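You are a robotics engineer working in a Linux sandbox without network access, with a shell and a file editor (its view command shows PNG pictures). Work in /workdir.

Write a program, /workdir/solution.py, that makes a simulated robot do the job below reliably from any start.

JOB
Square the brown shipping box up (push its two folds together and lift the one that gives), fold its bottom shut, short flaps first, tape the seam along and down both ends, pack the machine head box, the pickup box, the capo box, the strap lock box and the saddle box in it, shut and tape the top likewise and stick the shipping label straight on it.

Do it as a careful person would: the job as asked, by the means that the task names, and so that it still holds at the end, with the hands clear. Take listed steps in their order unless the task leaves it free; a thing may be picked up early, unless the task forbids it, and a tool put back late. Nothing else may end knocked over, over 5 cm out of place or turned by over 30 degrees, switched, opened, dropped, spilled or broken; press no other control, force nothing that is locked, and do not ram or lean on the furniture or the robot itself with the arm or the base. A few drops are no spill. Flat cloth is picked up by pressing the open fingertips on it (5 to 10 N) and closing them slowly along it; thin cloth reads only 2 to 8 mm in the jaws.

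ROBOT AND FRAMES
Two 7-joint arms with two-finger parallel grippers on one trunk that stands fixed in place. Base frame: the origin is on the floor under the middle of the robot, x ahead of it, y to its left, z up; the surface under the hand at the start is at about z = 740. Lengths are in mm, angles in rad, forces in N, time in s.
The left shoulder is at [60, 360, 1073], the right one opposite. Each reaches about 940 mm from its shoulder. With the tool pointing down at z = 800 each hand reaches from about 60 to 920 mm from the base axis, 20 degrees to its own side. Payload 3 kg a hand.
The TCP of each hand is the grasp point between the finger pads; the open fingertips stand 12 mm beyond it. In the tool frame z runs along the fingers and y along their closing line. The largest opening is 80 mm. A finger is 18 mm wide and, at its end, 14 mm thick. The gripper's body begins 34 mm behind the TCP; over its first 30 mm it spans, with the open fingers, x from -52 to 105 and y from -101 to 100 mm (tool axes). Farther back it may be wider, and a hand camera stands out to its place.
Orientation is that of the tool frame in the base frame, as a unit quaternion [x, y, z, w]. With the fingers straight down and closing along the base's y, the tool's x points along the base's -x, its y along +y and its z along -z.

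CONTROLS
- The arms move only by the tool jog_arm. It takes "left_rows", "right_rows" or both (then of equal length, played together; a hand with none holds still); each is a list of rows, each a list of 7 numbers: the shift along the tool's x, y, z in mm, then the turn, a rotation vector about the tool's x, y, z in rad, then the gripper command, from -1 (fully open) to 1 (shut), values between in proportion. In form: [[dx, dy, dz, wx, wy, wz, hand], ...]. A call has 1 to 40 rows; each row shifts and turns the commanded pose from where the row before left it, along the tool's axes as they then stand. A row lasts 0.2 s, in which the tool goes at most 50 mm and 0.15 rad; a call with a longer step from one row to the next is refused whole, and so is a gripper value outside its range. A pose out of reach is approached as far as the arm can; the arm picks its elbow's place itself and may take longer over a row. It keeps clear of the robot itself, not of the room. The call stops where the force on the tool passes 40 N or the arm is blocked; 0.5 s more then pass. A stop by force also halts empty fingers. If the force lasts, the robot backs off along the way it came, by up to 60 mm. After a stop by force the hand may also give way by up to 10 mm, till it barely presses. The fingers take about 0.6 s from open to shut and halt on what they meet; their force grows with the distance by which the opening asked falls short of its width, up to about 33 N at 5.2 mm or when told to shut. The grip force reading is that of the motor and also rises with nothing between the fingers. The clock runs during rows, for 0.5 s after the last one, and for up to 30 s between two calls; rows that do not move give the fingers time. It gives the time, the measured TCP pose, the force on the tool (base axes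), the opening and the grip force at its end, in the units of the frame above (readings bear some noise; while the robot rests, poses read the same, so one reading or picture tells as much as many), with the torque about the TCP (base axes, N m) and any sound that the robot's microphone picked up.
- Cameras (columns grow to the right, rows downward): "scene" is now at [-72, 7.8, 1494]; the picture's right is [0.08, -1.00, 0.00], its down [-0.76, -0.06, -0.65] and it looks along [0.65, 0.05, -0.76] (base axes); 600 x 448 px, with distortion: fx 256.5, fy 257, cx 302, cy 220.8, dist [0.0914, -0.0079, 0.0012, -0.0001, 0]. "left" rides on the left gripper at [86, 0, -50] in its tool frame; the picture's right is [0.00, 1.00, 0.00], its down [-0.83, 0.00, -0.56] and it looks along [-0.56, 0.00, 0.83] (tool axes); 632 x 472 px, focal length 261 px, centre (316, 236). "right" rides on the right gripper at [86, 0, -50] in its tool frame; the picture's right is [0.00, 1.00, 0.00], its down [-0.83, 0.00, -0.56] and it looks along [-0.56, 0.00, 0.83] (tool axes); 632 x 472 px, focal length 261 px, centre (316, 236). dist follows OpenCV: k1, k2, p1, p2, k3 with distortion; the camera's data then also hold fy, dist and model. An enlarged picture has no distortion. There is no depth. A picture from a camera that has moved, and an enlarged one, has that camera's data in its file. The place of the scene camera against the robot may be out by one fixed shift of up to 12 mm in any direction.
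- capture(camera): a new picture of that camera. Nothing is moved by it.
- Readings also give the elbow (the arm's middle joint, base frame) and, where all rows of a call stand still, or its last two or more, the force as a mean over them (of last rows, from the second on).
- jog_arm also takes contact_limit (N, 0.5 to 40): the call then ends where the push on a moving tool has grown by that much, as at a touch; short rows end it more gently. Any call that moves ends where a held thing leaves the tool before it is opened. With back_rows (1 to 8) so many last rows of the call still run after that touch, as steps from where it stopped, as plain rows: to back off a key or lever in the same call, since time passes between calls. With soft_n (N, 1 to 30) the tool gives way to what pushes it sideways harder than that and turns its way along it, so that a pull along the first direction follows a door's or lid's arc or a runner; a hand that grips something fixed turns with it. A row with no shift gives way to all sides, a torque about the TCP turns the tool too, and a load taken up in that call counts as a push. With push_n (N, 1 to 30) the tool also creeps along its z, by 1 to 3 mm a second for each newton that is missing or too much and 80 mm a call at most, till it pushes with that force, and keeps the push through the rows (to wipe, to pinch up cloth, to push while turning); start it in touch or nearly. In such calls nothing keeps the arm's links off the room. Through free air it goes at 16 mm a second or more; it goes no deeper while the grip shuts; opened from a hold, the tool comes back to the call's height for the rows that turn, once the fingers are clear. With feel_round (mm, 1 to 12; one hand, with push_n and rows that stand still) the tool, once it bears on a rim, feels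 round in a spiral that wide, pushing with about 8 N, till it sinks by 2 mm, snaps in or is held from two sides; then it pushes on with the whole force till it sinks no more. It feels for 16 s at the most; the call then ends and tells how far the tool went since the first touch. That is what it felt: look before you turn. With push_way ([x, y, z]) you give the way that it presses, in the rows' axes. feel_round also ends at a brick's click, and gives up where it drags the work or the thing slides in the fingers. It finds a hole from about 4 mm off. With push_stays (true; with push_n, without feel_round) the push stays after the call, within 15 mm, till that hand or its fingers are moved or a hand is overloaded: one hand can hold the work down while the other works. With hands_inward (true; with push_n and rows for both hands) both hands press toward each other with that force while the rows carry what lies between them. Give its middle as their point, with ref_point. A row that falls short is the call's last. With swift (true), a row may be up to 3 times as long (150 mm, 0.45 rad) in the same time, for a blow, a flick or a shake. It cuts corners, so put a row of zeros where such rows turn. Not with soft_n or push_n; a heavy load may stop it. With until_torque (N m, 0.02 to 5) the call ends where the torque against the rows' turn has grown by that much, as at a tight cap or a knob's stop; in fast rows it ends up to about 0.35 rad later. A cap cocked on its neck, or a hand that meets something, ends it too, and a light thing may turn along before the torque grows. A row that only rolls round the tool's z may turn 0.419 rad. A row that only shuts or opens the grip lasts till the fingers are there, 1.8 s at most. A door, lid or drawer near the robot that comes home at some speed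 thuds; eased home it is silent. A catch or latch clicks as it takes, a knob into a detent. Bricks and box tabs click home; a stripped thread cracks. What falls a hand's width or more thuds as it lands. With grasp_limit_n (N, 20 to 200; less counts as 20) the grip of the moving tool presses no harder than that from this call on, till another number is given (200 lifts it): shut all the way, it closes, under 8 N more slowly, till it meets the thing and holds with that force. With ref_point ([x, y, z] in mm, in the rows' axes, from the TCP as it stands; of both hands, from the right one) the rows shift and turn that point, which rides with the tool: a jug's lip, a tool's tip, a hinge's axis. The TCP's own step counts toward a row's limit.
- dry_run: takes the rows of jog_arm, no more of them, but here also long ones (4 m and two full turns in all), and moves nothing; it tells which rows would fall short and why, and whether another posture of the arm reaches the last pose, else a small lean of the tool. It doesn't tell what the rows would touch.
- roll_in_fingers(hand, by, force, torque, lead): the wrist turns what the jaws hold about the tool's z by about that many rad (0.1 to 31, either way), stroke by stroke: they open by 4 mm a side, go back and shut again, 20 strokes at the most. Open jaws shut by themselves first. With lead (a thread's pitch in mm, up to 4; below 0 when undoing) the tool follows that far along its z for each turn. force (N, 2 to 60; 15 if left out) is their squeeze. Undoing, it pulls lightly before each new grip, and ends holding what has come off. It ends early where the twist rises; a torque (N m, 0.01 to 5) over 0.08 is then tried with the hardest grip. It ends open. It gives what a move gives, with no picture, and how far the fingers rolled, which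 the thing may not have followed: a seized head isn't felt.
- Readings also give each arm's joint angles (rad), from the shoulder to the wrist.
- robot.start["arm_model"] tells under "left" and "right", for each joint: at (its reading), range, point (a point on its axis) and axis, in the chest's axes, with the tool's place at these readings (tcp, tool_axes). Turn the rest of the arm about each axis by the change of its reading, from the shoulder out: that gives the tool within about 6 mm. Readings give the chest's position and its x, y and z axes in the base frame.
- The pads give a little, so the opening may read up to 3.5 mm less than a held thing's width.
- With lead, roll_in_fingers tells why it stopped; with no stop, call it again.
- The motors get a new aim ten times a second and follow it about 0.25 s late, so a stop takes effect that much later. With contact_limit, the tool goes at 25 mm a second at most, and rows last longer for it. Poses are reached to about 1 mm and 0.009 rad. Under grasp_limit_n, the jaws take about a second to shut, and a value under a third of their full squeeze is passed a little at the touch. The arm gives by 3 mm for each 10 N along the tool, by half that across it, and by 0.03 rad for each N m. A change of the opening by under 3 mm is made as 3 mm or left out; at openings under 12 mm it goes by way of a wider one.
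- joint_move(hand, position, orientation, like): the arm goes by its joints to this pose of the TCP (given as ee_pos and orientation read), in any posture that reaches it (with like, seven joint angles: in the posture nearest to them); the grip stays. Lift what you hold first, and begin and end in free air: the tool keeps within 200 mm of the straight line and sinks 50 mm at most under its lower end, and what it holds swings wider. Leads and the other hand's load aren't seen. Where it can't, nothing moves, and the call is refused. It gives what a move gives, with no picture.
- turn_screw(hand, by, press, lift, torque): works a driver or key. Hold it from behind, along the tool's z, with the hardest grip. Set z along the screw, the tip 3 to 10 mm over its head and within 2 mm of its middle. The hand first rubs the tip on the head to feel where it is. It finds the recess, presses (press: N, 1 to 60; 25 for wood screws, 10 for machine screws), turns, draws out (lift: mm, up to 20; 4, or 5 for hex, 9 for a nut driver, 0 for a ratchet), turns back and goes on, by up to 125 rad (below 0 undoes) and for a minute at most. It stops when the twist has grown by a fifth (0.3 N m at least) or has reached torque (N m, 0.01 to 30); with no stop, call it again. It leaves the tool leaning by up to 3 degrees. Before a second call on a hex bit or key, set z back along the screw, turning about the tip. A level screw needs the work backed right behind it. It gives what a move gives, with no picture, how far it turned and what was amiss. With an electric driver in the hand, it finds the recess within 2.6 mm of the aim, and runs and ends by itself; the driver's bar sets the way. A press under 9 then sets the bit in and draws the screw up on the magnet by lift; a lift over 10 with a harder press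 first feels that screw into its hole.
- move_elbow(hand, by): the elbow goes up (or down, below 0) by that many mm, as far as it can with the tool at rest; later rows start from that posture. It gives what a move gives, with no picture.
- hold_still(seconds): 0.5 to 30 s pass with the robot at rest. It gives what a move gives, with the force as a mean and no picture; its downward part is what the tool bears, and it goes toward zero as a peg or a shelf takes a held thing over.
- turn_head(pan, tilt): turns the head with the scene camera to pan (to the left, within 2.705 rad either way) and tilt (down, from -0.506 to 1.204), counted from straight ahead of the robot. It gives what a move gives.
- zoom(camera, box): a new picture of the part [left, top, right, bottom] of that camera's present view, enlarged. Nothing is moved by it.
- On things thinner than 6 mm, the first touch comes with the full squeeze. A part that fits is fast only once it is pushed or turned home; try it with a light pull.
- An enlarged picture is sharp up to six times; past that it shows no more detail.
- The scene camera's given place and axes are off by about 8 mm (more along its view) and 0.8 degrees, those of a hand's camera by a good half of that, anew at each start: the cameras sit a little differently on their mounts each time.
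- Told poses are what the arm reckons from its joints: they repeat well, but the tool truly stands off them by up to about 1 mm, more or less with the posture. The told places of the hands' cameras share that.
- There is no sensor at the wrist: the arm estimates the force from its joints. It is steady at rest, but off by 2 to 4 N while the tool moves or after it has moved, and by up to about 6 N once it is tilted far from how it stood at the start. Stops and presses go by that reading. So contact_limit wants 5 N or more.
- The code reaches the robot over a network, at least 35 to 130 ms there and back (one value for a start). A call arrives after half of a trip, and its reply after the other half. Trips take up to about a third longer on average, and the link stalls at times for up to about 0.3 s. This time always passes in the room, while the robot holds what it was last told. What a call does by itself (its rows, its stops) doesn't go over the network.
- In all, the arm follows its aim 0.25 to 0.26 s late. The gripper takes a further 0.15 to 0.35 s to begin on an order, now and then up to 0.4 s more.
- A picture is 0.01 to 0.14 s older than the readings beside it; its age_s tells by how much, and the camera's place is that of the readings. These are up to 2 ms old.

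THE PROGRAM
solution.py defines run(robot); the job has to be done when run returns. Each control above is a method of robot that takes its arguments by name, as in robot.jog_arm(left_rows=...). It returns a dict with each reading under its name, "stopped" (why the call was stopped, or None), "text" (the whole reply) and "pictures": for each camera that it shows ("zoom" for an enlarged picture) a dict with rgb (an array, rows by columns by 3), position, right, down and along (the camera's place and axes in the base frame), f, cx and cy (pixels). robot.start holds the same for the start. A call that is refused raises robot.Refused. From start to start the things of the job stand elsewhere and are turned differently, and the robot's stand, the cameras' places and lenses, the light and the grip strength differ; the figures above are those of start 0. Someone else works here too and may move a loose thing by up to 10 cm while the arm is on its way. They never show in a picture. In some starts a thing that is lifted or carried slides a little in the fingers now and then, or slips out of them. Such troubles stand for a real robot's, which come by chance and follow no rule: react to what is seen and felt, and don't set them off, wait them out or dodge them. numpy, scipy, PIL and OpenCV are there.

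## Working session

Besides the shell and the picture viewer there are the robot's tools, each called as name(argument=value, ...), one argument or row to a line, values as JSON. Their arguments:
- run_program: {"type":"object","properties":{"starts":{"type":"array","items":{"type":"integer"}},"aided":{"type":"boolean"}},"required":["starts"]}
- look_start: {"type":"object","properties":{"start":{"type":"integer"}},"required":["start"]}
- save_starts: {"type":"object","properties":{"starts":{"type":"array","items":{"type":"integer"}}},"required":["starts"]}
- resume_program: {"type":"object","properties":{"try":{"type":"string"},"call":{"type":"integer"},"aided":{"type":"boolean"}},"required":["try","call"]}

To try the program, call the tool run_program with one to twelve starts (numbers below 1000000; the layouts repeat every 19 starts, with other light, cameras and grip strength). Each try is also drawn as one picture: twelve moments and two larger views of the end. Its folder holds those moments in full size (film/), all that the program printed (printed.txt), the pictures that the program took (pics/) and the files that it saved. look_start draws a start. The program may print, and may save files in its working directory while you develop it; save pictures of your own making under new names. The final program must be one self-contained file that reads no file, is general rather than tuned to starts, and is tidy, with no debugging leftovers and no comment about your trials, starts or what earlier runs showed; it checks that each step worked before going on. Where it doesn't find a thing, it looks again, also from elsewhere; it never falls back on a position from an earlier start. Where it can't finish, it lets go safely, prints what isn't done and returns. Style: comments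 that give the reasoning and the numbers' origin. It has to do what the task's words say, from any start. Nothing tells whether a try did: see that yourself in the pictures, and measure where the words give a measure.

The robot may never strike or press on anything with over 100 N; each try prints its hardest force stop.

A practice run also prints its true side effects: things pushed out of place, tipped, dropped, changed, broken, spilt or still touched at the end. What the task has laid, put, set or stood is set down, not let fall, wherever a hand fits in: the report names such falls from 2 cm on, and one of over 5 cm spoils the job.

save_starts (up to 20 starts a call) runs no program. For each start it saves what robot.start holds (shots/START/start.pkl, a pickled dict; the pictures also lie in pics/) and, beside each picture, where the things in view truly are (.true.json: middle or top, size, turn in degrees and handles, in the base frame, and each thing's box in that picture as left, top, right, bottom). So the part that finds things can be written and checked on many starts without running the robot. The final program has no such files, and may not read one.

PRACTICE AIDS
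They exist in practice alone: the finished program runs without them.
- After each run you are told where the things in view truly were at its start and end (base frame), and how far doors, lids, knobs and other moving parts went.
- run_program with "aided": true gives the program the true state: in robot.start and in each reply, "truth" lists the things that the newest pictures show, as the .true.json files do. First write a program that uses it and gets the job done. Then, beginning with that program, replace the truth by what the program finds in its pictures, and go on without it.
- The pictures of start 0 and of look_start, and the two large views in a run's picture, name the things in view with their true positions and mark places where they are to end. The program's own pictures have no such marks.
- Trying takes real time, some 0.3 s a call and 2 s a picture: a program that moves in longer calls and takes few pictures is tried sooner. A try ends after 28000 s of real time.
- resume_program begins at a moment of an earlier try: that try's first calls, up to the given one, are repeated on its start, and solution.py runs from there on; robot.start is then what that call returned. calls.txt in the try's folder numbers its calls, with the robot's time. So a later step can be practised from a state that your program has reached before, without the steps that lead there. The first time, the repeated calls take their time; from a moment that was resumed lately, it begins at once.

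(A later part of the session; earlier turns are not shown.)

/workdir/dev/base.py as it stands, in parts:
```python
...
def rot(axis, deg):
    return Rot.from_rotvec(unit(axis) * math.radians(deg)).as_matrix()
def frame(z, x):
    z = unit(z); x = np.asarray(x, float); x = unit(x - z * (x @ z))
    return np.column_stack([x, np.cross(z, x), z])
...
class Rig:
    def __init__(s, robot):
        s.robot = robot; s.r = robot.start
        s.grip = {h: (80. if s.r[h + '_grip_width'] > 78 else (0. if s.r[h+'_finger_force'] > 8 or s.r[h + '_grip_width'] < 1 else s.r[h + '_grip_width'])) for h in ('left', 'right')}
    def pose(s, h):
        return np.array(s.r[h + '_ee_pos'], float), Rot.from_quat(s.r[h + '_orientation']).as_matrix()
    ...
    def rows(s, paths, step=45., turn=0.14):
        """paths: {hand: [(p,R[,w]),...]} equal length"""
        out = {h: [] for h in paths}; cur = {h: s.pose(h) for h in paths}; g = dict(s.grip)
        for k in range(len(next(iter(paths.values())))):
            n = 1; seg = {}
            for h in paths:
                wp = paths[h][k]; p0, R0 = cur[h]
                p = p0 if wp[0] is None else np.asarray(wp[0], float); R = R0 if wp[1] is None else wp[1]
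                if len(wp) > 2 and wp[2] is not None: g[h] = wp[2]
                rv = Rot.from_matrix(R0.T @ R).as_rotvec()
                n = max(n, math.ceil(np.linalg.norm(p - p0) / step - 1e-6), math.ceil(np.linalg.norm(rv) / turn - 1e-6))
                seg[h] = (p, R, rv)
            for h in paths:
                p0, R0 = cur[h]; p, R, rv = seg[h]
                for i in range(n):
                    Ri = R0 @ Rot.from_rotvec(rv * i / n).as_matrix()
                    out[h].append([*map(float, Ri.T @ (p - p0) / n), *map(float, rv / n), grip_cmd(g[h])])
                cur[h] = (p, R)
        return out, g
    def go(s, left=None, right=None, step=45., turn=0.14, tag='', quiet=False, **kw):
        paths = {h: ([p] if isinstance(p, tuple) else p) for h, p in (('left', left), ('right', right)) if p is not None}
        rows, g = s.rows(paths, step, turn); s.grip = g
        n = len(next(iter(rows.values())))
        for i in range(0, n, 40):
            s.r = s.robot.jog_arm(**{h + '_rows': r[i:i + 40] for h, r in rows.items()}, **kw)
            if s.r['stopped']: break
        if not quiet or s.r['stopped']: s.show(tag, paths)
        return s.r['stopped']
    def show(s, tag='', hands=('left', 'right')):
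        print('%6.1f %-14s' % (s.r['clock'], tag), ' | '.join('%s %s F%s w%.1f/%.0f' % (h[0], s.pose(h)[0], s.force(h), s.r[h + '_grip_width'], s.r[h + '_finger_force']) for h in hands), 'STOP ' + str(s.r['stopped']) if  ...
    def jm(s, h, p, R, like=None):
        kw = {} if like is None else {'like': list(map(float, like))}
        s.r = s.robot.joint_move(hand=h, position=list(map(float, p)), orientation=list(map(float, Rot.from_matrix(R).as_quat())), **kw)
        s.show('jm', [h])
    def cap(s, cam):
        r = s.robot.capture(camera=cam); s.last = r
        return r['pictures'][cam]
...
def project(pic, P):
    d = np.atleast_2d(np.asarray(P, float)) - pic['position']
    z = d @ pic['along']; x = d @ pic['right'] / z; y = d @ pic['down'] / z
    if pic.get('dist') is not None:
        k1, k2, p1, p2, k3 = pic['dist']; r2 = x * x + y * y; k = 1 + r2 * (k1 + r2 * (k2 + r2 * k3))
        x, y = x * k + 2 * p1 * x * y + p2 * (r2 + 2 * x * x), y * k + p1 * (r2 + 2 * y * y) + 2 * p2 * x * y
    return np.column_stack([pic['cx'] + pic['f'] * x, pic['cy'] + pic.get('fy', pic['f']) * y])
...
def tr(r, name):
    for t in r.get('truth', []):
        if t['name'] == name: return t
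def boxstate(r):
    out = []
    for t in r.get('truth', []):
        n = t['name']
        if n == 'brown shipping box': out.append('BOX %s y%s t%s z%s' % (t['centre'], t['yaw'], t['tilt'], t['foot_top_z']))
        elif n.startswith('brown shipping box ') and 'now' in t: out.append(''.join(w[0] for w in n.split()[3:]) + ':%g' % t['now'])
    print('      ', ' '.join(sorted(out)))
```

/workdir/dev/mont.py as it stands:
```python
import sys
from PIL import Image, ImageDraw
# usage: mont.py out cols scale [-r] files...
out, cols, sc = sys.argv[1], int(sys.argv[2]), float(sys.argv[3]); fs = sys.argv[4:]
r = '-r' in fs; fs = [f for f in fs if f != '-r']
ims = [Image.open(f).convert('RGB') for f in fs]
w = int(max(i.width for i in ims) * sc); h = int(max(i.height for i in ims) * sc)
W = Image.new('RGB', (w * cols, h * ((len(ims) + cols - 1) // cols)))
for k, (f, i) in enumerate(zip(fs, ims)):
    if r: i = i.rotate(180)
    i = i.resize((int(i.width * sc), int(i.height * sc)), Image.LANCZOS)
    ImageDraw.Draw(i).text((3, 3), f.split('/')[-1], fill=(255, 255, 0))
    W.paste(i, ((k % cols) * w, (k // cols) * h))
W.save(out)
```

run_program(
  starts=[3],
  aided=true,
)

```text
start 3: the program ran to its end; ended at 28 s after 20 calls; force stops 1, the hardest at 42 N; side effects: none; picture: runs/004_start3/film.png
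truly, at the start (base frame, mm): brown shipping box middle [535.0, 171.0, 742.0], turned -90.0 degrees; machine head box middle [510.0, 380.0, 759.0], turned -86.0 degrees; brown shipping box inside top [490.0, 171.0, 829.0], turned -90.0 degrees; pickup box middle [407.0, 358.0, 758.0], turned 89.0 degrees; capo box middle [626.0, 448.0, 754.0], turned -21.0 degrees; strap lock box middle [722.0, 413.0, 755.0], turned -74.0 degrees; saddle box middle [731.0, 27.0, 752.0], turned -78.0 degrees; shipping label middle [680.0, -380.0, 815.0], turned -90.0 degrees; brown shipping box back wall middle [535.0, -1.0, 752.0], turned to 178.0 degrees (shut 90.0, open 0.0); brown shipping box back top flap middle [629.0, -1.0, 752.0], turned to 0.0 degrees (shut 90.0, open 0.0); brown shipping box back bottom flap middle [441.0, -1.0, 752.0], turned to 0.0 degrees (shut 90.0, open 0.0); red tape gun middle [548.0, -216.0, 769.0], turned 2.0 degrees; brown shipping box left bottom flap middle [445.0, 200.0, 749.0], turned to 0.0 degrees (shut 90.0, open 0.0); brown shipping box left wall middle [535.0, 200.0, 749.0], turned to 2.0 degrees (shut 90.0, open 0.0); brown shipping box front bottom flap middle [441.0, 171.0, 742.0], turned to 0.0 degrees (shut 90.0, open 0.0); brown shipping box front top flap middle [629.0, 171.0, 742.0], turned to 0.0 degrees (shut 90.0, open 0.0)
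truly, at the end (base frame, mm): brown shipping box middle [537.0, 192.0, 742.0], turned -90.0 degrees; machine head box middle [511.0, 384.0, 759.0], turned -87.0 degrees; brown shipping box inside top [493.0, 192.0, 830.0], turned -90.0 degrees; pickup box middle [407.0, 358.0, 758.0], turned 89.0 degrees; capo box middle [626.0, 448.0, 754.0], turned -21.0 degrees; strap lock box middle [722.0, 413.0, 755.0], turned -74.0 degrees; saddle box middle [731.0, 27.0, 752.0], turned -78.0 degrees; shipping label middle [680.0, -380.0, 815.0], turned -90.0 degrees; brown shipping box left wall middle [537.0, 221.0, 749.0], turned to 2.0 degrees (shut 90.0, open 0.0); brown shipping box right wall middle [537.0, -9.0, 745.0], turned to 2.0 degrees (shut 90.0, open 0.0); red tape gun middle [548.0, -216.0, 769.0], turned 2.0 degrees; brown shipping box right bottom flap middle [447.0, -9.0, 745.0], turned to 0.0 degrees (shut 90.0, open 0.0); brown shipping box left bottom flap middle [447.0, 221.0, 748.0], turned to 0.3 degrees (shut 90.0, open 0.0); brown shipping box left top flap middle [628.0, 221.0, 748.0], turned to 0.3 degrees (shut 90.0, open 0.0); brown shipping box back wall middle [537.0, 20.0, 752.0], turned to 178.0 degrees (shut 90.0, open 0.0); brown shipping box back bottom flap middle [443.0, 20.0, 751.0], turned to 0.3 degrees (shut 90.0, open 0.0)
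truly, parts that move: brown shipping box back wall turns from 90 (shut) to 0 (open) degrees: 178 at the start, 178 to 178 on the way, 178 at the end; brown shipping box back top flap turns from 90 (shut) to 0 (open) degrees: 0 at the start, 0 to 0 on the way, 0 at the end; brown shipping box back bottom flap turns from 90 (shut) to 0 (open) degrees: 0 at the start, 0 to 0.3 on the way, 0.3 at the end; brown shipping box left bottom flap turns from 90 (shut) to 0 (open) degrees: 0 at the start, 0 to 0.4 on the way, 0.3 at the end; brown shipping box left wall turns from 90 (shut) to 0 (open) degrees: 2 at the start, 2 to 2 on the way, 2 at the end; brown shipping box front bottom flap turns from 90 (shut) to 0 (open) degrees: 0 at the start, 0 to 0 on the way, -0 at the end; brown shipping box front top flap turns from 90 (shut) to 0 (open) degrees: 0 at the start, 0 to 0 on the way, -0 at the end; brown shipping box left top flap turns from 90 (shut) to 0 (open) degrees: 0 at the start, 0 to 0.4 on the way, 0.3 at the end
534.9 302.6 754.2] F[0.8 0.  0.3] w39.8/0 | r [ 510.3 -133.6  754. ] F[-0.2  1.   2. ] w10.3/0  
       BOX [535.0, 171.0, 742.0] y-90.0 t0 z[740.0, 743.0] bbf:0 bw:178 fbf:0 ftf:0 lbf:0 ltf:0 lw:2
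  17.1 push           r [ 510.5 -115.4  754.4] F[ 0.6 -2.4 -0.1] w10.3/0  
  17.1                l [535.1 303.9 754.1] F[0.7 2.3 0.4] w39.8/0 | r [ 510.5 -115.4  754.4] F[ 0.6 -2.4 -0.1] w10.3/0  
       BOX [536.0, 180.0, 742.0] y-90.0 t0 z[740.0, 744.0] bbf:0 bw:178 fbf:0 ftf:0 lbf:0 ltf:0 lw:2
  18.5 arc10          r [ 509.9 -114.   777.8] F[-0.9 -3.3  0.3] w10.3/0  
  18.5                l [535.1 304.4 753.9] F[0.7 3.8 0.4] w39.8/0 | r [ 509.9 -114.   777.8] F[-0.9 -3.3  0.3] w10.3/0  
       BOX [536.0, 181.0, 748.0] y-90.0 t3 z[740.0, 757.0] bbf:0 bw:178 fbf:0 ftf:0 lbf:0 ltf:0 lw:2
  20.1 arc20          r [ 510.4 -108.   806.6] F[  0.6 -11.    1. ] w10.3/0  
  20.1                l [535.1 307.3 754. ] F[0.4 9.9 0.5] w39.8/0 | r [ 510.4 -108.   806.6] F[  0.6 -11.    1. ] w10.3/0  
       BOX [536.0, 185.0, 757.0] y-90.0 t7 z[740.0, 773.0] bbf:0 bw:178 fbf:0 ftf:0 lbf:0 ltf:0 lw:2
  22.8 arc44          r [512.1 -86.5 856.8] F[-0.3  1.1  0.2] w10.3/0 STOP stopped in row 11 (right hand): the force on the tool passed its limit at 42 N (the readings are from after the stop); the commanded pose is now the measured one 
  22.8                l [535.3 316.5 753.8] F[-0.6  0.3  0.7] w39.8/0 | r [512.1 -86.5 856.8] F[-0.3  1.1  0.2] w10.3/0 STOP stopped in row 11 (right hand): the force on the tool passed its limit at 42 N (the readings are from after the stop); the commanded pose is now the measured one 
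       BOX [537.0, 192.0, 742.0] y-90.0 t0 z[740.0, 744.0] bbf:0.3 bw:178 fbf:-0 ftf:-0 lbf:0.4 ltf:0.4 lw:2
       BOX [537.0, 192.0, 742.0] y-90.0 t0 z[740.0, 744.0] bbf:0.3 bw:178 fbf:-0 ftf:-0 lbf:0.3 ltf:0.3 lw:2
  24.6 arc34          r [510.8 -87.  845.7] F[-0.6  0.7  0.2] w10.3/0  
       BOX [537.0, 192.0, 742.0] y-90.0 t0 z[740.0, 744.0] bbf:0.3 bw:178 fbf:-0 ftf:-0 lbf:0.3 ltf:0.3 lw:2
  26.2 arc24          r [ 510.3 -100.7  818.4] F[-0.6  1.3  0.2] w10.3/0  
       BOX [537.0, 192.0, 742.0] y-90.0 t0 z[740.0, 744.0] bbf:0.3 bw:178 fbf:-0 ftf:-0 lbf:0.3 ltf:0.3 lw:2
  27.8 arc14          r [ 510.8 -110.9  790.2] F[-1.1  1.2  1.9] w10.3/0  
       BOX [537.0, 192.0, 742.0] y-90.0 t0 z[740.0, 744.0] bbf:0.3 bw:178 fbf:-0 ftf:-0 lbf:0.3 ltf:0.3 lw:2
       BOX [537.0, 192.0, 742.0] y-90.0 t0 z[740.0, 744.0] bbf:0.3 bw:178 fbf:-0 ftf:-0 lbf:0.3 ltf:0.3 lw:2
```

```bash
cd /workdir/runs/004_start3/pics; ls *.png ../film; python3 /workdir/dev/mont.py /tmp/b.png 2 1 $(ls *zoom.png) ../film/08*; for f in *zoom.json; do cat $f; echo; done; head -4 ../printed.txt
```

```text
000_left.png
000_right.png
000_scene.png
004_right.png
005_zoom.png
007_right.png
008_zoom.png
009_zoom.png
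013_scene.png
019_scene.png
023_scene.png

../film:
00_0s.png
01_5s.png
02_5s.png
03_11s.png
04_13s.png
05_13s.png
06_18s.png
07_18s.png
08_23s.png
09_28s.png
10_28s.png
11_28s.png
{"position": [499.4, -150.5, 1030.6], "right": [-1.0, 0.0026, 0.0016], "down": [0.0016, -0.0051, 1.0], "along": [0.0026, 1.0, 0.0051], "f": 746.2, "cx": 316.0, "cy": 203.1, "age_s": 0.088}
{"position": [499.4, -150.5, 1030.6], "right": [-1.0, 0.0028, 0.0017], "down": [0.0017, -0.0045, 1.0], "along": [0.0028, 1.0, 0.0045], "f": 746.2, "cx": 353.2, "cy": 206.0, "age_s": 0.087}
{"position": [499.4, -150.5, 1030.6], "right": [-1.0, 0.0027, 0.0017], "down": [0.0017, -0.0045, 1.0], "along": [0.0027, 1.0, 0.0045], "f": 1641.7, "cx": 397.8, "cy": 333.5, "age_s": 0.093}
   3.0                l [519.5 250.7 999.6] F[0.4 1.9 0.9] w80.1/0 | r [ 480.6 -199.4 1099.4] F[ 1.1  1.5 -0.4] w80.1/0  
   5.0 see            r [ 500.4  -61.2 1074.1] F[-1.3 -0.5  0.2] w80.1/0  
   8.3                l [ 520.7  249.9 1000.4] F[ 0.2  0.2 -0.4] w29.9/0  
  10.7                l [534.  302.2 900.6] F[0.4 0.5 1.3] w39.8/0 | r [ 510.2 -133.7  899.1] F[-0.3  2.   0.2] w10.3/0  
```

View /tmp/b.png

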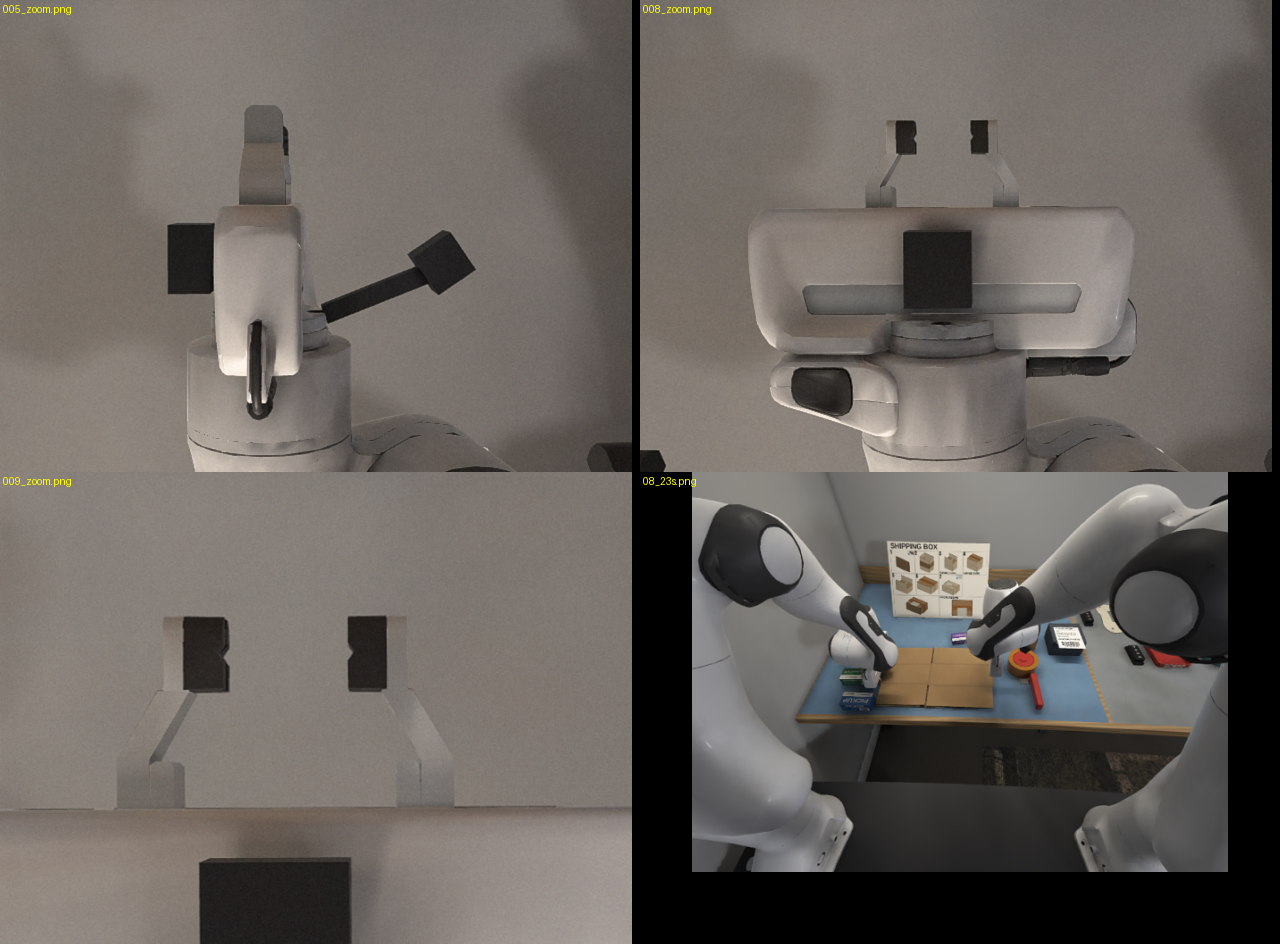

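```bash
cd /workdir && python3 - <<'EOF'
s=open('dev/base.py').read()
s=s.replace("s.robot = robot; s.r = robot.start\n","s.robot = robot; s.r = robot.start\n        s.cmd = {h: s.pose(h) for h in ('left', 'right')}\n")
s=s.replace("cur = {h: s.pose(h) for h in paths}","cur = {h: s.cmd[h] for h in paths}")
s=s.replace("        return out, g\n","        s.cmd.update(cur)\n        return out, g\n")
s=s.replace("""            if s.r['stopped']: break
""","""            extra = [l for l in s.r['text'].split('\\n') if l.split(':')[0] not in s.r or not l.startswith(('left', 'right', 'clock', 'chest', 'head'))]
            if extra and not s.r['stopped']: print('   NOTE', extra)
            if s.r['stopped']: break
        for h in paths:
            if s.r['stopped'] or 'push_n' in kw or np.linalg.norm(s.cmd[h][0] - s.pose(h)[0]) > 25: s.cmd[h] = s.pose(h)
""")
s=s.replace("        s.show('jm', [h])","        s.cmd[h] = (np.asarray(p, float), R); s.show('jm', [h])")
open('dev/base.py','w').write(s)
EOF
cat > dev/e3.py <<'EOF'
def run(robot):
    g = Rig(robot)
    RL = rot([1,0,0], -20) @ frame([0,0,-1],[0,1,0]); RR = rot([1,0,0], -10) @ frame([0,0,-1],[0,-1,0])
    print(RL[:,2], RR[:,2])
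    # tool point: tip edge on the box side
    L = lambda y, z: np.array([535, y, z]) - RL @ [-9, 0, 12]
    Rr = lambda y, z: np.array([520, y, z]) - RR @ [-9, 0, 4]
    g.go(left=(L(292, 900), RL, 40), right=(Rr(-122, 900),RR, 10))
    g.go(left=(L(292, 741), RL), right=(Rr(-122, 753),RR), step=25)
    g.cap('scene'); boxstate(g.last)
    for d in (0, 3, 6, 9, 12):
        g.go(left=(L(286 - d, 741), RL), right=(Rr(-116 + d, 753),RR), step=1.5, tag='push'); boxstate(g.r)
    def arc(t): 
        t = math.radians(t); t0 = math.radians(2)
        return Rr(-116 + d, 753) + 172*np.array([0, math.cos(t0)-math.cos(t), math.sin(t)-math.sin(t0)])
    for a, b in ((2, 3), (3, 5), (5, 8), (8, 12)):
        g.go(right=[(arc(t), RR) for t in np.arange(a+1, b+.1, 1)], quiet=True); g.show('arc%d' % b); boxstate(g.r)
    g.cap('left'); g.cap('right'); g.cap('scene')
EOF
cat dev/base.py dev/e3.py > solution.py
```

```text
(no output)
```

run_program(
  starts=[6],
  aided=true,
)

```text
start 6: the program ran to its end; ended at 16 s after 15 calls; force stops 1, the hardest at 40 N; side effects: post carton back is still touched; post carton left is still touched; picture: runs/005_start6/film.png
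truly, at the start (base frame, mm): brown shipping box middle [535.0, 171.0, 742.0], turned -90.0 degrees; machine head box middle [726.0, 376.0, 759.0], turned -90.0 degrees; brown shipping box inside top [490.0, 171.0, 829.0], turned -90.0 degrees; pickup box middle [411.0, 440.0, 758.0], turned -83.0 degrees; capo box middle [594.0, 447.0, 754.0], turned -87.0 degrees; strap lock box middle [798.0, 248.0, 755.0], turned -62.0 degrees; saddle box middle [821.0, 36.0, 752.0], turned -68.0 degrees; shipping label middle [680.0, -380.0, 815.0], turned -90.0 degrees; brown shipping box back wall middle [535.0, -1.0, 752.0], turned to 178.0 degrees (shut 90.0, open 0.0); red tape gun middle [548.0, -216.0, 769.0], turned 2.0 degrees; brown shipping box back bottom flap middle [441.0, -1.0, 752.0], turned to 0.0 degrees (shut 90.0, open 0.0); brown shipping box back top flap middle [629.0, -1.0, 752.0], turned to 0.0 degrees (shut 90.0, open 0.0); brown shipping box left bottom flap middle [445.0, 200.0, 749.0], turned to 0.0 degrees (shut 90.0, open 0.0); brown shipping box front bottom flap middle [441.0, 171.0, 742.0], turned to 0.0 degrees (shut 90.0, open 0.0); brown shipping box left wall middle [535.0, 200.0, 749.0], turned to 2.0 degrees (shut 90.0, open 0.0); brown shipping box front top flap middle [629.0, 171.0, 742.0], turned to 0.0 degrees (shut 90.0, open 0.0)
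truly, at the end (base frame, mm): brown shipping box middle [535.0, 171.0, 742.0], turned -90.0 degrees; brown shipping box inside top [491.0, 171.0, 829.0], turned -90.0 degrees; pickup box middle [411.0, 440.0, 758.0], turned -83.0 degrees; capo box middle [594.0, 447.0, 754.0], turned -87.0 degrees; strap lock box middle [798.0, 248.0, 755.0], turned -62.0 degrees; saddle box middle [821.0, 36.0, 752.0], turned -68.0 degrees; shipping label middle [680.0, -380.0, 815.0], turned -90.0 degrees; brown shipping box left wall middle [536.0, 202.0, 763.0], turned to 11.4 degrees (shut 90.0, open 0.0); brown shipping box right wall middle [535.0, -29.0, 759.0], turned to 11.4 degrees (shut 90.0, open 0.0); red tape gun middle [548.0, -216.0, 769.0], turned 2.0 degrees; brown shipping box right bottom flap middle [445.0, -28.0, 759.0], turned to -0.0 degrees (shut 90.0, open 0.0); brown shipping box back wall middle [535.0, 3.0, 780.0], turned to 168.6 degrees (shut 90.0, open 0.0); brown shipping box left top flap middle [626.0, 202.0, 763.0], turned to -0.0 degrees (shut 90.0, open 0.0); brown shipping box left bottom flap middle [445.0, 203.0, 763.0], turned to -0.0 degrees (shut 90.0, open 0.0); brown shipping box right top flap middle [626.0, -28.0, 759.0], turned to -0.0 degrees (shut 90.0, open 0.0); brown shipping box back bottom flap middle [441.0, 3.0, 780.0], turned to -0.0 degrees (shut 90.0, open 0.0)
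truly, parts that move: brown shipping box back wall turns from 90 (shut) to 0 (open) degrees: 178 at the start, 168.6 to 178 on the way, 168.6 at the end; brown shipping box back bottom flap turns from 90 (shut) to 0 (open) degrees: 0 at the start, 0 to 0 on the way, -0 at the end; brown shipping box back top flap turns from 90 (shut) to 0 (open) degrees: 0 at the start, 0 to 0 on the way, 0 at the end; brown shipping box left bottom flap turns from 90 (shut) to 0 (open) degrees: 0 at the start, 0 to 0 on the way, -0 at the end; brown shipping box front bottom flap turns from 90 (shut) to 0 (open) degrees: 0 at the start, 0 to 0 on the way, 0 at the end; brown shipping box left wall turns from 90 (shut) to 0 (open) degrees: 2 at the start, 2 to 11.4 on the way, 11.4 at the end; brown shipping box front top flap turns from 90 (shut) to 0 (open) degrees: 0 at the start, 0 to 0 on the way, 0 at the end; brown shipping box left top flap turns from 90 (shut) to 0 (open) degrees: 0 at the start, 0 to 0 on the way, -0 at the end
tops so far: 1, the hardest at 40 N']
   7.0 push           l [536.7 303.3 754.6] F[-2.  12.4 17.4] w39.9/0 | r [ 519.2 -123.7  758.8] F[-0.1 -0.6 -0.2] w10.2/0  
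       BOX [535.0, 171.0, 742.0] y-90.0 t0 z[740.0, 743.0] bbf:0 bw:178 fbf:0 ftf:0 lbf:0 ltf:0 lw:2
   NOTE ['stops so far: 1, the hardest at 40 N']
   8.0 push           l [535.9 299.9 754.5] F[-1.8 10.8 12. ] w39.9/0 | r [ 519.9 -122.1  759.4] F[ 0.7 -3.   1. ] w10.2/0  
       BOX [535.0, 173.0, 742.0] y-90.0 t0 z[740.0, 744.0] bbf:0 bw:178 fbf:0 ftf:0 lbf:0 ltf:0 lw:2
   NOTE ['stops so far: 1, the hardest at 40 N']
   9.0 push           l [536.8 299.  754.5] F[-0.5 15.  11.4] w39.9/0 | r [ 519.5 -122.5  759.4] F[  0.9 -10.9   1.8] w10.2/0  
       BOX [535.0, 172.0, 742.0] y-90.0 t0 z[740.0, 743.0] bbf:0 bw:178 fbf:0 ftf:0 lbf:0 ltf:0 lw:2
   NOTE ['stops so far: 1, the hardest at 40 N']
  10.0 push           l [536.7 298.7 754.5] F[-0.6 21.5 10.7] w39.9/0 | r [ 519.9 -122.6  759.4] F[ -0.8 -16.9   3.8] w10.2/0  
       BOX [535.0, 172.0, 742.0] y-90.0 t0 z[740.0, 743.0] bbf:0 bw:178 fbf:0 ftf:0 lbf:0 ltf:0 lw:2
   NOTE ['stops so far: 1, the hardest at 40 N']
  11.0 push           l [536.4 298.6 754.5] F[ 0.  28.2 10.4] w39.9/0 | r [ 520.  -122.5  759.4] F[ -1.4 -25.6   6.1] w10.2/1  
       BOX [536.0, 172.0, 742.0] y-90.0 t0 z[740.0, 743.0] bbf:0 bw:178 fbf:0 ftf:0 lbf:0 ltf:0 lw:2
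   NOTE ['stops so far: 1, the hardest at 40 N']
  11.8 arc3           l [536.5 298.5 754.5] F[-0.2 28.  10.8] w39.9/0 | r [ 520.1 -122.3  759.9] F[  0.9 -24.3  -0.3] w10.2/0  
       BOX [535.0, 172.0, 742.0] y-90.0 t0 z[740.0, 744.0] bbf:0 bw:178 fbf:0 ftf:0 lbf:0 ltf:0 lw:2
   NOTE ['stops so far: 1, the hardest at 40 N']
  12.8 arc5           l [536.6 298.5 754.5] F[-0.3 27.9  9.9] w39.9/0 | r [ 519.6 -122.2  765.6] F[  0.5 -24.   -1.4] w10.2/1  
       BOX [535.0, 172.0, 743.0] y-90.0 t1 z[740.0, 747.0] bbf:0 bw:178 fbf:0 ftf:0 lbf:0 ltf:0 lw:2
   NOTE ['stops so far: 1, the hardest at 40 N']
  13.9 arc8           l [536.6 298.5 754.5] F[ 0.  27.9 10.8] w39.9/0 | r [ 519.2 -121.2  775.3] F[ -0.3 -25.6   1.1] w10.2/0  
       BOX [535.0, 171.0, 742.0] y-90.0 t0 z[740.0, 743.0] bbf:-0 bw:172.7 fbf:0 ftf:0 lbf:-0 ltf:-0 lw:7.3
   NOTE ['stops so far: 1, the hardest at 40 N']
  15.3 arc12          l [536.5 298.6 754.5] F[-0.1 28.1  9.9] w39.9/0 | r [ 519.5 -119.3  787.4] F[  1.  -24.7   3. ] w10.2/0  
       BOX [535.0, 171.0, 742.0] y-90.0 t0 z[740.0, 743.0] bbf:-0 bw:168.6 fbf:0 ftf:0 lbf:-0 ltf:-0 lw:11.4
```

```bash
cd /workdir && sed -i "s/if extra and not s.r\['stopped'\]: print('   NOTE', extra)/extra = [l for l in extra if not l.startswith('stops so far')]\n            if extra and not s.r['stopped']: print('   NOTE', extra)/" dev/base.py && cat > dev/sq.py <<'EOF'
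def e2(a): return np.array([0, -math.cos(math.radians(a)), math.sin(math.radians(a))])
def sq_poses(th, yC=None, dl=0., dr=0., x=535.):
    """hand poses for wall angle th. dl, dr: squeeze"""
    A = np.array([x, 286 - 0.75 * 172 * (math.cos(math.radians(2)) - math.cos(math.radians(min(th, 90)))), 743.6])
    C = A + 230 * e2(0) + 172 * e2(th)
    lam = max(6, th - 48); l = math.radians(lam)
    RL = rot([1,0,0], -lam) @ frame([0,0,-1],[0,1,0])
    h = max(18*math.sin(l) + 1.5, 119*math.sin(l) - 76*math.cos(l) + 10, 104*math.sin(l) - 59*math.cos(l) + 10)
    n = e2(th + 90)
    corner = A + 3.6 * n
    if 740 + h >= corner[2]: E = corner + e2(th) * (740 + h - corner[2]) / math.sin(math.radians(th))
    else:
        E = corner + e2(90 + lam) * (740 + h - corner[2]) / math.cos(l); E[1] = max(E[1], A[1])
    pl = E - RL @ [-9, 0, 12] + dl * e2(0)
    mu = max(10, th - 80)
    RR = rot([1,0,0], -mu) @ frame([0,0,-1],[0,-1,0])
    nr = e2(mu)
    off = 3.6 * max(nr @ e2(90), nr @ e2(th - 90))
    pr = C + off * nr - RR @ [-9, 0, 5] - dr * e2(0)
    return (pl, RL), (pr, RR)
def sq_go(g, ths, tag, **kw):
    P = [sq_poses(t, dl=d, dr=d) for t, d in ths]
    g.go(left=[p[0] for p in P], right=[p[1] for p in P], tag=tag, **kw); boxstate(g.r)
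EOF
cat > dev/e3.py <<'EOF'
def run(robot):
    g = Rig(robot)
    (pl, RL), (pr, RR) = sq_poses(2, dl=-6, dr=-6)
    g.go(left=(pl + 120*Z, RL, 40), right=(pr + 120*Z, RR, 10), quiet=True)
    g.go(left=(pl + 10*Z, RL), right=(pr + 10*Z, RR), quiet=True)
    g.cap('scene')
    sq_go(g, [(2, -6), (2, -6), (2, -2), (2, 0), (2, 2), (2, 4)], 'push')
    sq_go(g, [(t, 4) for t in (3, 4, 5, 6)], 'lift')
    for d in (6, 8, 10):
        sq_go(g, [(6, d-1), (6, d)], 'push %d' % d)
        if tr(g.r, 'brown shipping box left wall')['now'] > 3: break
    sq_go(g, [(t, np.interp(t, [6, 20], [d, 3])) for t in range(8, 41, 2)], '40')
    sq_go(g, [(t, 2) for t in range(42, 71, 2)], '70')
    sq_go(g, [(t, 2) for t in range(72, 91, 2)], '90')
    g.cap('scene')
    for a in (80, 70, 60):
        sq_go(g, [(t, 0) for t in range(a + 8, a - 1, -2)], 'back %d' % a)
    g.r = robot.hold_still(seconds=5); boxstate(g.r)
EOF
cat dev/base.py dev/sq.py dev/e3.py > solution.py
```

```text
(no output)
```

run_program(
  starts=[6],
  aided=true,
)

```text
start 6: the program ran to its end; ended at 31 s after 15 calls; force stops 0; side effects: post carton right is still touched; post carton left is still touched; picture: runs/006_start6/film.png
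truly, at the start (base frame, mm): brown shipping box middle [535.0, 171.0, 742.0], turned -90.0 degrees; machine head box middle [726.0, 376.0, 759.0], turned -90.0 degrees; brown shipping box inside top [490.0, 171.0, 829.0], turned -90.0 degrees; pickup box middle [411.0, 440.0, 758.0], turned -83.0 degrees; capo box middle [594.0, 447.0, 754.0], turned -87.0 degrees; strap lock box middle [798.0, 248.0, 755.0], turned -62.0 degrees; saddle box middle [821.0, 36.0, 752.0], turned -68.0 degrees; shipping label middle [680.0, -380.0, 815.0], turned -90.0 degrees; brown shipping box back wall middle [535.0, -1.0, 752.0], turned to 178.0 degrees (shut 90.0, open 0.0); red tape gun middle [548.0, -216.0, 769.0], turned 2.0 degrees; brown shipping box back bottom flap middle [441.0, -1.0, 752.0], turned to 0.0 degrees (shut 90.0, open 0.0); brown shipping box back top flap middle [629.0, -1.0, 752.0], turned to 0.0 degrees (shut 90.0, open 0.0); brown shipping box left bottom flap middle [445.0, 200.0, 749.0], turned to 0.0 degrees (shut 90.0, open 0.0); brown shipping box front bottom flap middle [441.0, 171.0, 742.0], turned to 0.0 degrees (shut 90.0, open 0.0); brown shipping box left wall middle [535.0, 200.0, 749.0], turned to 2.0 degrees (shut 90.0, open 0.0); brown shipping box front top flap middle [629.0, 171.0, 742.0], turned to 0.0 degrees (shut 90.0, open 0.0)
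truly, at the end (base frame, mm): brown shipping box middle [535.0, 108.0, 742.0], turned -90.0 degrees; machine head box middle [726.0, 376.0, 759.0], turned -90.0 degrees; brown shipping box inside top [490.0, 107.0, 829.0], turned -90.0 degrees; pickup box middle [411.0, 440.0, 758.0], turned -83.0 degrees; capo box middle [594.0, 447.0, 754.0], turned -87.0 degrees; strap lock box middle [798.0, 248.0, 755.0], turned -62.0 degrees; saddle box middle [821.0, 36.0, 752.0], turned -68.0 degrees; shipping label middle [680.0, -380.0, 815.0], turned -90.0 degrees; brown shipping box left wall middle [535.0, 181.0, 819.0], turned to 59.5 degrees (shut 90.0, open 0.0); brown shipping box right wall middle [535.0, -53.0, 817.0], turned to 59.5 degrees (shut 90.0, open 0.0); brown shipping box left top flap middle [625.0, 181.0, 819.0], turned to 0.0 degrees (shut 90.0, open 0.0); brown shipping box left bottom flap middle [444.0, 180.0, 819.0], turned to 0.0 degrees (shut 90.0, open 0.0); brown shipping box back wall middle [535.0, 20.0, 894.0], turned to 120.5 degrees (shut 90.0, open 0.0); brown shipping box right bottom flap middle [445.0, -53.0, 817.0], turned to -0.0 degrees (shut 90.0, open 0.0); brown shipping box right top flap middle [626.0, -52.0, 817.0], turned to -0.0 degrees (shut 90.0, open 0.0); brown shipping box back bottom flap middle [441.0, 20.0, 894.0], turned to 0.0 degrees (shut 90.0, open 0.0)
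truly, parts that move: brown shipping box back wall turns from 90 (shut) to 0 (open) degrees: 178 at the start, 81.1 to 178 on the way, 120.5 at the end; brown shipping box back bottom flap turns from 90 (shut) to 0 (open) degrees: 0 at the start, 0 to 0 on the way, 0 at the end; brown shipping box back top flap turns from 90 (shut) to 0 (open) degrees: 0 at the start, 0 to 0 on the way, 0 at the end; brown shipping box left bottom flap turns from 90 (shut) to 0 (open) degrees: 0 at the start, 0 to 0 on the way, 0 at the end; brown shipping box front bottom flap turns from 90 (shut) to 0 (open) degrees: 0 at the start, 0 to 0.8 on the way, 0.8 at the end; brown shipping box left wall turns from 90 (shut) to 0 (open) degrees: 2 at the start, 2 to 98.9 on the way, 59.5 at the end; brown shipping box front top flap turns from 90 (shut) to 0 (open) degrees: 0 at the start, 0 to 0 on the way, 0 at the end; brown shipping box left top flap turns from 90 (shut) to 0 (open) degrees: 0 at the start, 0 to 0 on the way, 0 at the end
7.2 -0.2] w39.9/0 | r [ 535.3 -123.6  755.8] F[ 0.7 -7.   0.5] w10.2/0  
       BOX [534.0, 171.0, 742.0] y-90.0 t0 z[740.0, 744.0] bbf:0 btf:0 bw:178 ftf:0 lbf:0 ltf:0 lw:2
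   7.4 lift           l [534.7 295.8 754.4] F[-0.3  8.6 -0.1] w39.9/0 | r [ 535.2 -123.4  767.3] F[ 0.6 -8.4  0.1] w10.2/0  
       BOX [534.0, 171.0, 745.0] y-90.0 t2 z[740.0, 750.0] bbf:0 btf:0 bw:178 ftf:0 lbf:0 ltf:0 lw:2
   8.3 push 6         l [535.1 295.2 754.3] F[-0.1 12.5  0.1] w39.9/0 | r [ 535.2 -123.7  767.2] F[  1.1 -12.5   0.4] w10.2/0  
       BOX [534.0, 171.0, 745.0] y-90.0 t2 z[740.0, 750.0] bbf:0 btf:0 bw:178 ftf:0 lbf:0 ltf:0 lw:2
   9.4 push 8         l [535.  294.7 754.4] F[-0.1 17.  -0.1] w39.9/0 | r [ 535.5 -123.7  766.9] F[  1.4 -18.2   1. ] w10.2/0  
       BOX [534.0, 170.0, 742.0] y-90.0 t0 z[740.0, 743.0] bbf:0 btf:0 bw:174.5 ftf:0 lbf:0 ltf:0 lw:5.5
  13.4 40             l [535.6 267.1 754.6] F[-0.6  5.3 -0.9] w39.9/0 | r [ 535.4 -114.2  862. ] F[ 0.5 -5.6  2.4] w10.2/0  
       BOX [535.0, 141.0, 742.0] y-90.0 t0 z[740.0, 744.0] bbf:0 btf:0 bw:139.7 ftf:0 lbf:0 ltf:0 lw:40.3
  17.0 70             l [534.8 213.9 756.4] F[ 0.5  3.  -0.8] w39.9/1 | r [535.  -96.4 912.8] F[ 0.9 -1.7 -0.3] w10.2/0  
       BOX [534.0, 85.0, 745.0] y-90.0 t2 z[740.0, 750.0] bbf:0 btf:0 bw:107.4 fbf:0 ftf:0 lbf:0 ltf:0 lw:72.6
   NOTE ['the left forearm leant on something, up to 22 N']
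  20.3 90             l [535.  170.8 779.7] F[ 0.6  3.4 -1.4] w39.9/0 | r [535.1 -81.7 923.8] F[ 0.7 -1.5  0. ] w10.2/0  
       BOX [535.0, 42.0, 760.0] y-89.0 t8 z[741.0, 778.0] bbf:0 btf:0 bw:81.1 fbf:0 ftf:0 lbf:0 ltf:0 lw:98.9
   NOTE ['the left forearm leant on something, up to 23 N']
  22.0 back 80        l [535.1 195.4 760.6] F[ 0.4  2.1 -0.7] w39.9/0 | r [535.1 -90.2 921.1] F[ 0.2 -0.3  0.2] w10.2/0  
       BOX [535.0, 65.0, 748.0] y-89.0 t3 z[741.0, 755.0] bbf:0 btf:0 bw:97.1 ftf:0 lbf:0 ltf:0 lw:82.9 rbf:-0
  24.3 back 70        l [534.7 216.5 756.2] F[-0.5  1.6 -0.8] w39.9/0 | r [535.3 -98.3 913. ] F[ 0.1 -0.6 -0.7] w10.2/0  
       BOX [535.0, 86.0, 742.0] y-90.0 t0 z[740.0, 743.0] bbf:0 btf:0 bw:110.2 fbf:0.8 lbf:0 ltf:0 lw:69.8 rbf:-0
  25.9 back 60        l [534.7 236.1 755.2] F[-0.5  1.1 -0.6] w39.9/0 | r [ 534.5 -104.9  899.8] F[ 0.9 -1.8  0.1] w10.2/0  
       BOX [535.0, 108.0, 742.0] y-90.0 t0 z[740.0, 744.0] bbf:0 btf:0 bw:120.7 fbf:0.8 lbf:0 ltf:0 lw:59.3 rbf:-0
       BOX [535.0, 108.0, 742.0] y-90.0 t0 z[740.0, 743.0] bbf:0 btf:0 bw:120.5 ftf:0 lbf:0 ltf:0 lw:59.5 rbf:-0
```

```bash
cd /workdir; head -12 $(ls -d runs/* | tail -1)/printed.txt
```

```text
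   6.0 push           l [535.1 296.2 754.4] F[-0.4  7.2 -0.2] w39.9/0 | r [ 535.3 -123.6  755.8] F[ 0.7 -7.   0.5] w10.2/0  
       BOX [534.0, 171.0, 742.0] y-90.0 t0 z[740.0, 744.0] bbf:0 btf:0 bw:178 ftf:0 lbf:0 ltf:0 lw:2
   7.4 lift           l [534.7 295.8 754.4] F[-0.3  8.6 -0.1] w39.9/0 | r [ 535.2 -123.4  767.3] F[ 0.6 -8.4  0.1] w10.2/0  
       BOX [534.0, 171.0, 745.0] y-90.0 t2 z[740.0, 750.0] bbf:0 btf:0 bw:178 ftf:0 lbf:0 ltf:0 lw:2
   8.3 push 6         l [535.1 295.2 754.3] F[-0.1 12.5  0.1] w39.9/0 | r [ 535.2 -123.7  767.2] F[  1.1 -12.5   0.4] w10.2/0  
       BOX [534.0, 171.0, 745.0] y-90.0 t2 z[740.0, 750.0] bbf:0 btf:0 bw:178 ftf:0 lbf:0 ltf:0 lw:2
   9.4 push 8         l [535.  294.7 754.4] F[-0.1 17.  -0.1] w39.9/0 | r [ 535.5 -123.7  766.9] F[  1.4 -18.2   1. ] w10.2/0  
       BOX [534.0, 170.0, 742.0] y-90.0 t0 z[740.0, 743.0] bbf:0 btf:0 bw:174.5 ftf:0 lbf:0 ltf:0 lw:5.5
  13.4 40             l [535.6 267.1 754.6] F[-0.6  5.3 -0.9] w39.9/0 | r [ 535.4 -114.2  862. ] F[ 0.5 -5.6  2.4] w10.2/0  
       BOX [535.0, 141.0, 742.0] y-90.0 t0 z[740.0, 744.0] bbf:0 btf:0 bw:139.7 ftf:0 lbf:0 ltf:0 lw:40.3
  17.0 70             l [534.8 213.9 756.4] F[ 0.5  3.  -0.8] w39.9/1 | r [535.  -96.4 912.8] F[ 0.9 -1.7 -0.3] w10.2/0  
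       BOX [534.0, 85.0, 745.0] y-90.0 t2 z[740.0, 750.0] bbf:0 btf:0 bw:107.4 fbf:0 ftf:0 lbf:0 ltf:0 lw:72.6
```

```bash
cd /workdir/runs/006_start6; ls film pics/*.png; python3 /workdir/dev/mont.py /tmp/b.png 2 1 $(ls pics/*scene.png | tail -1) film/11*
```

```text
pics/000_left.png
pics/000_right.png
pics/000_scene.png
pics/003_scene.png
pics/013_scene.png

film:
00_0s.png
01_4s.png
02_4s.png
03_9s.png
04_17s.png
05_17s.png
06_20s.png
07_20s.png
08_26s.png
09_31s.png
10_31s.png
11_31s.png
```

View /tmp/b.png

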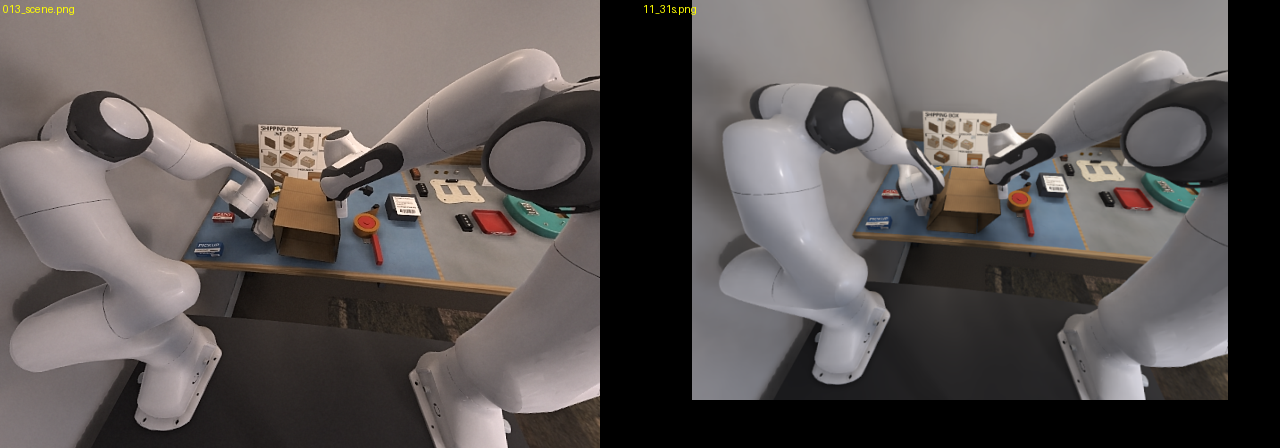

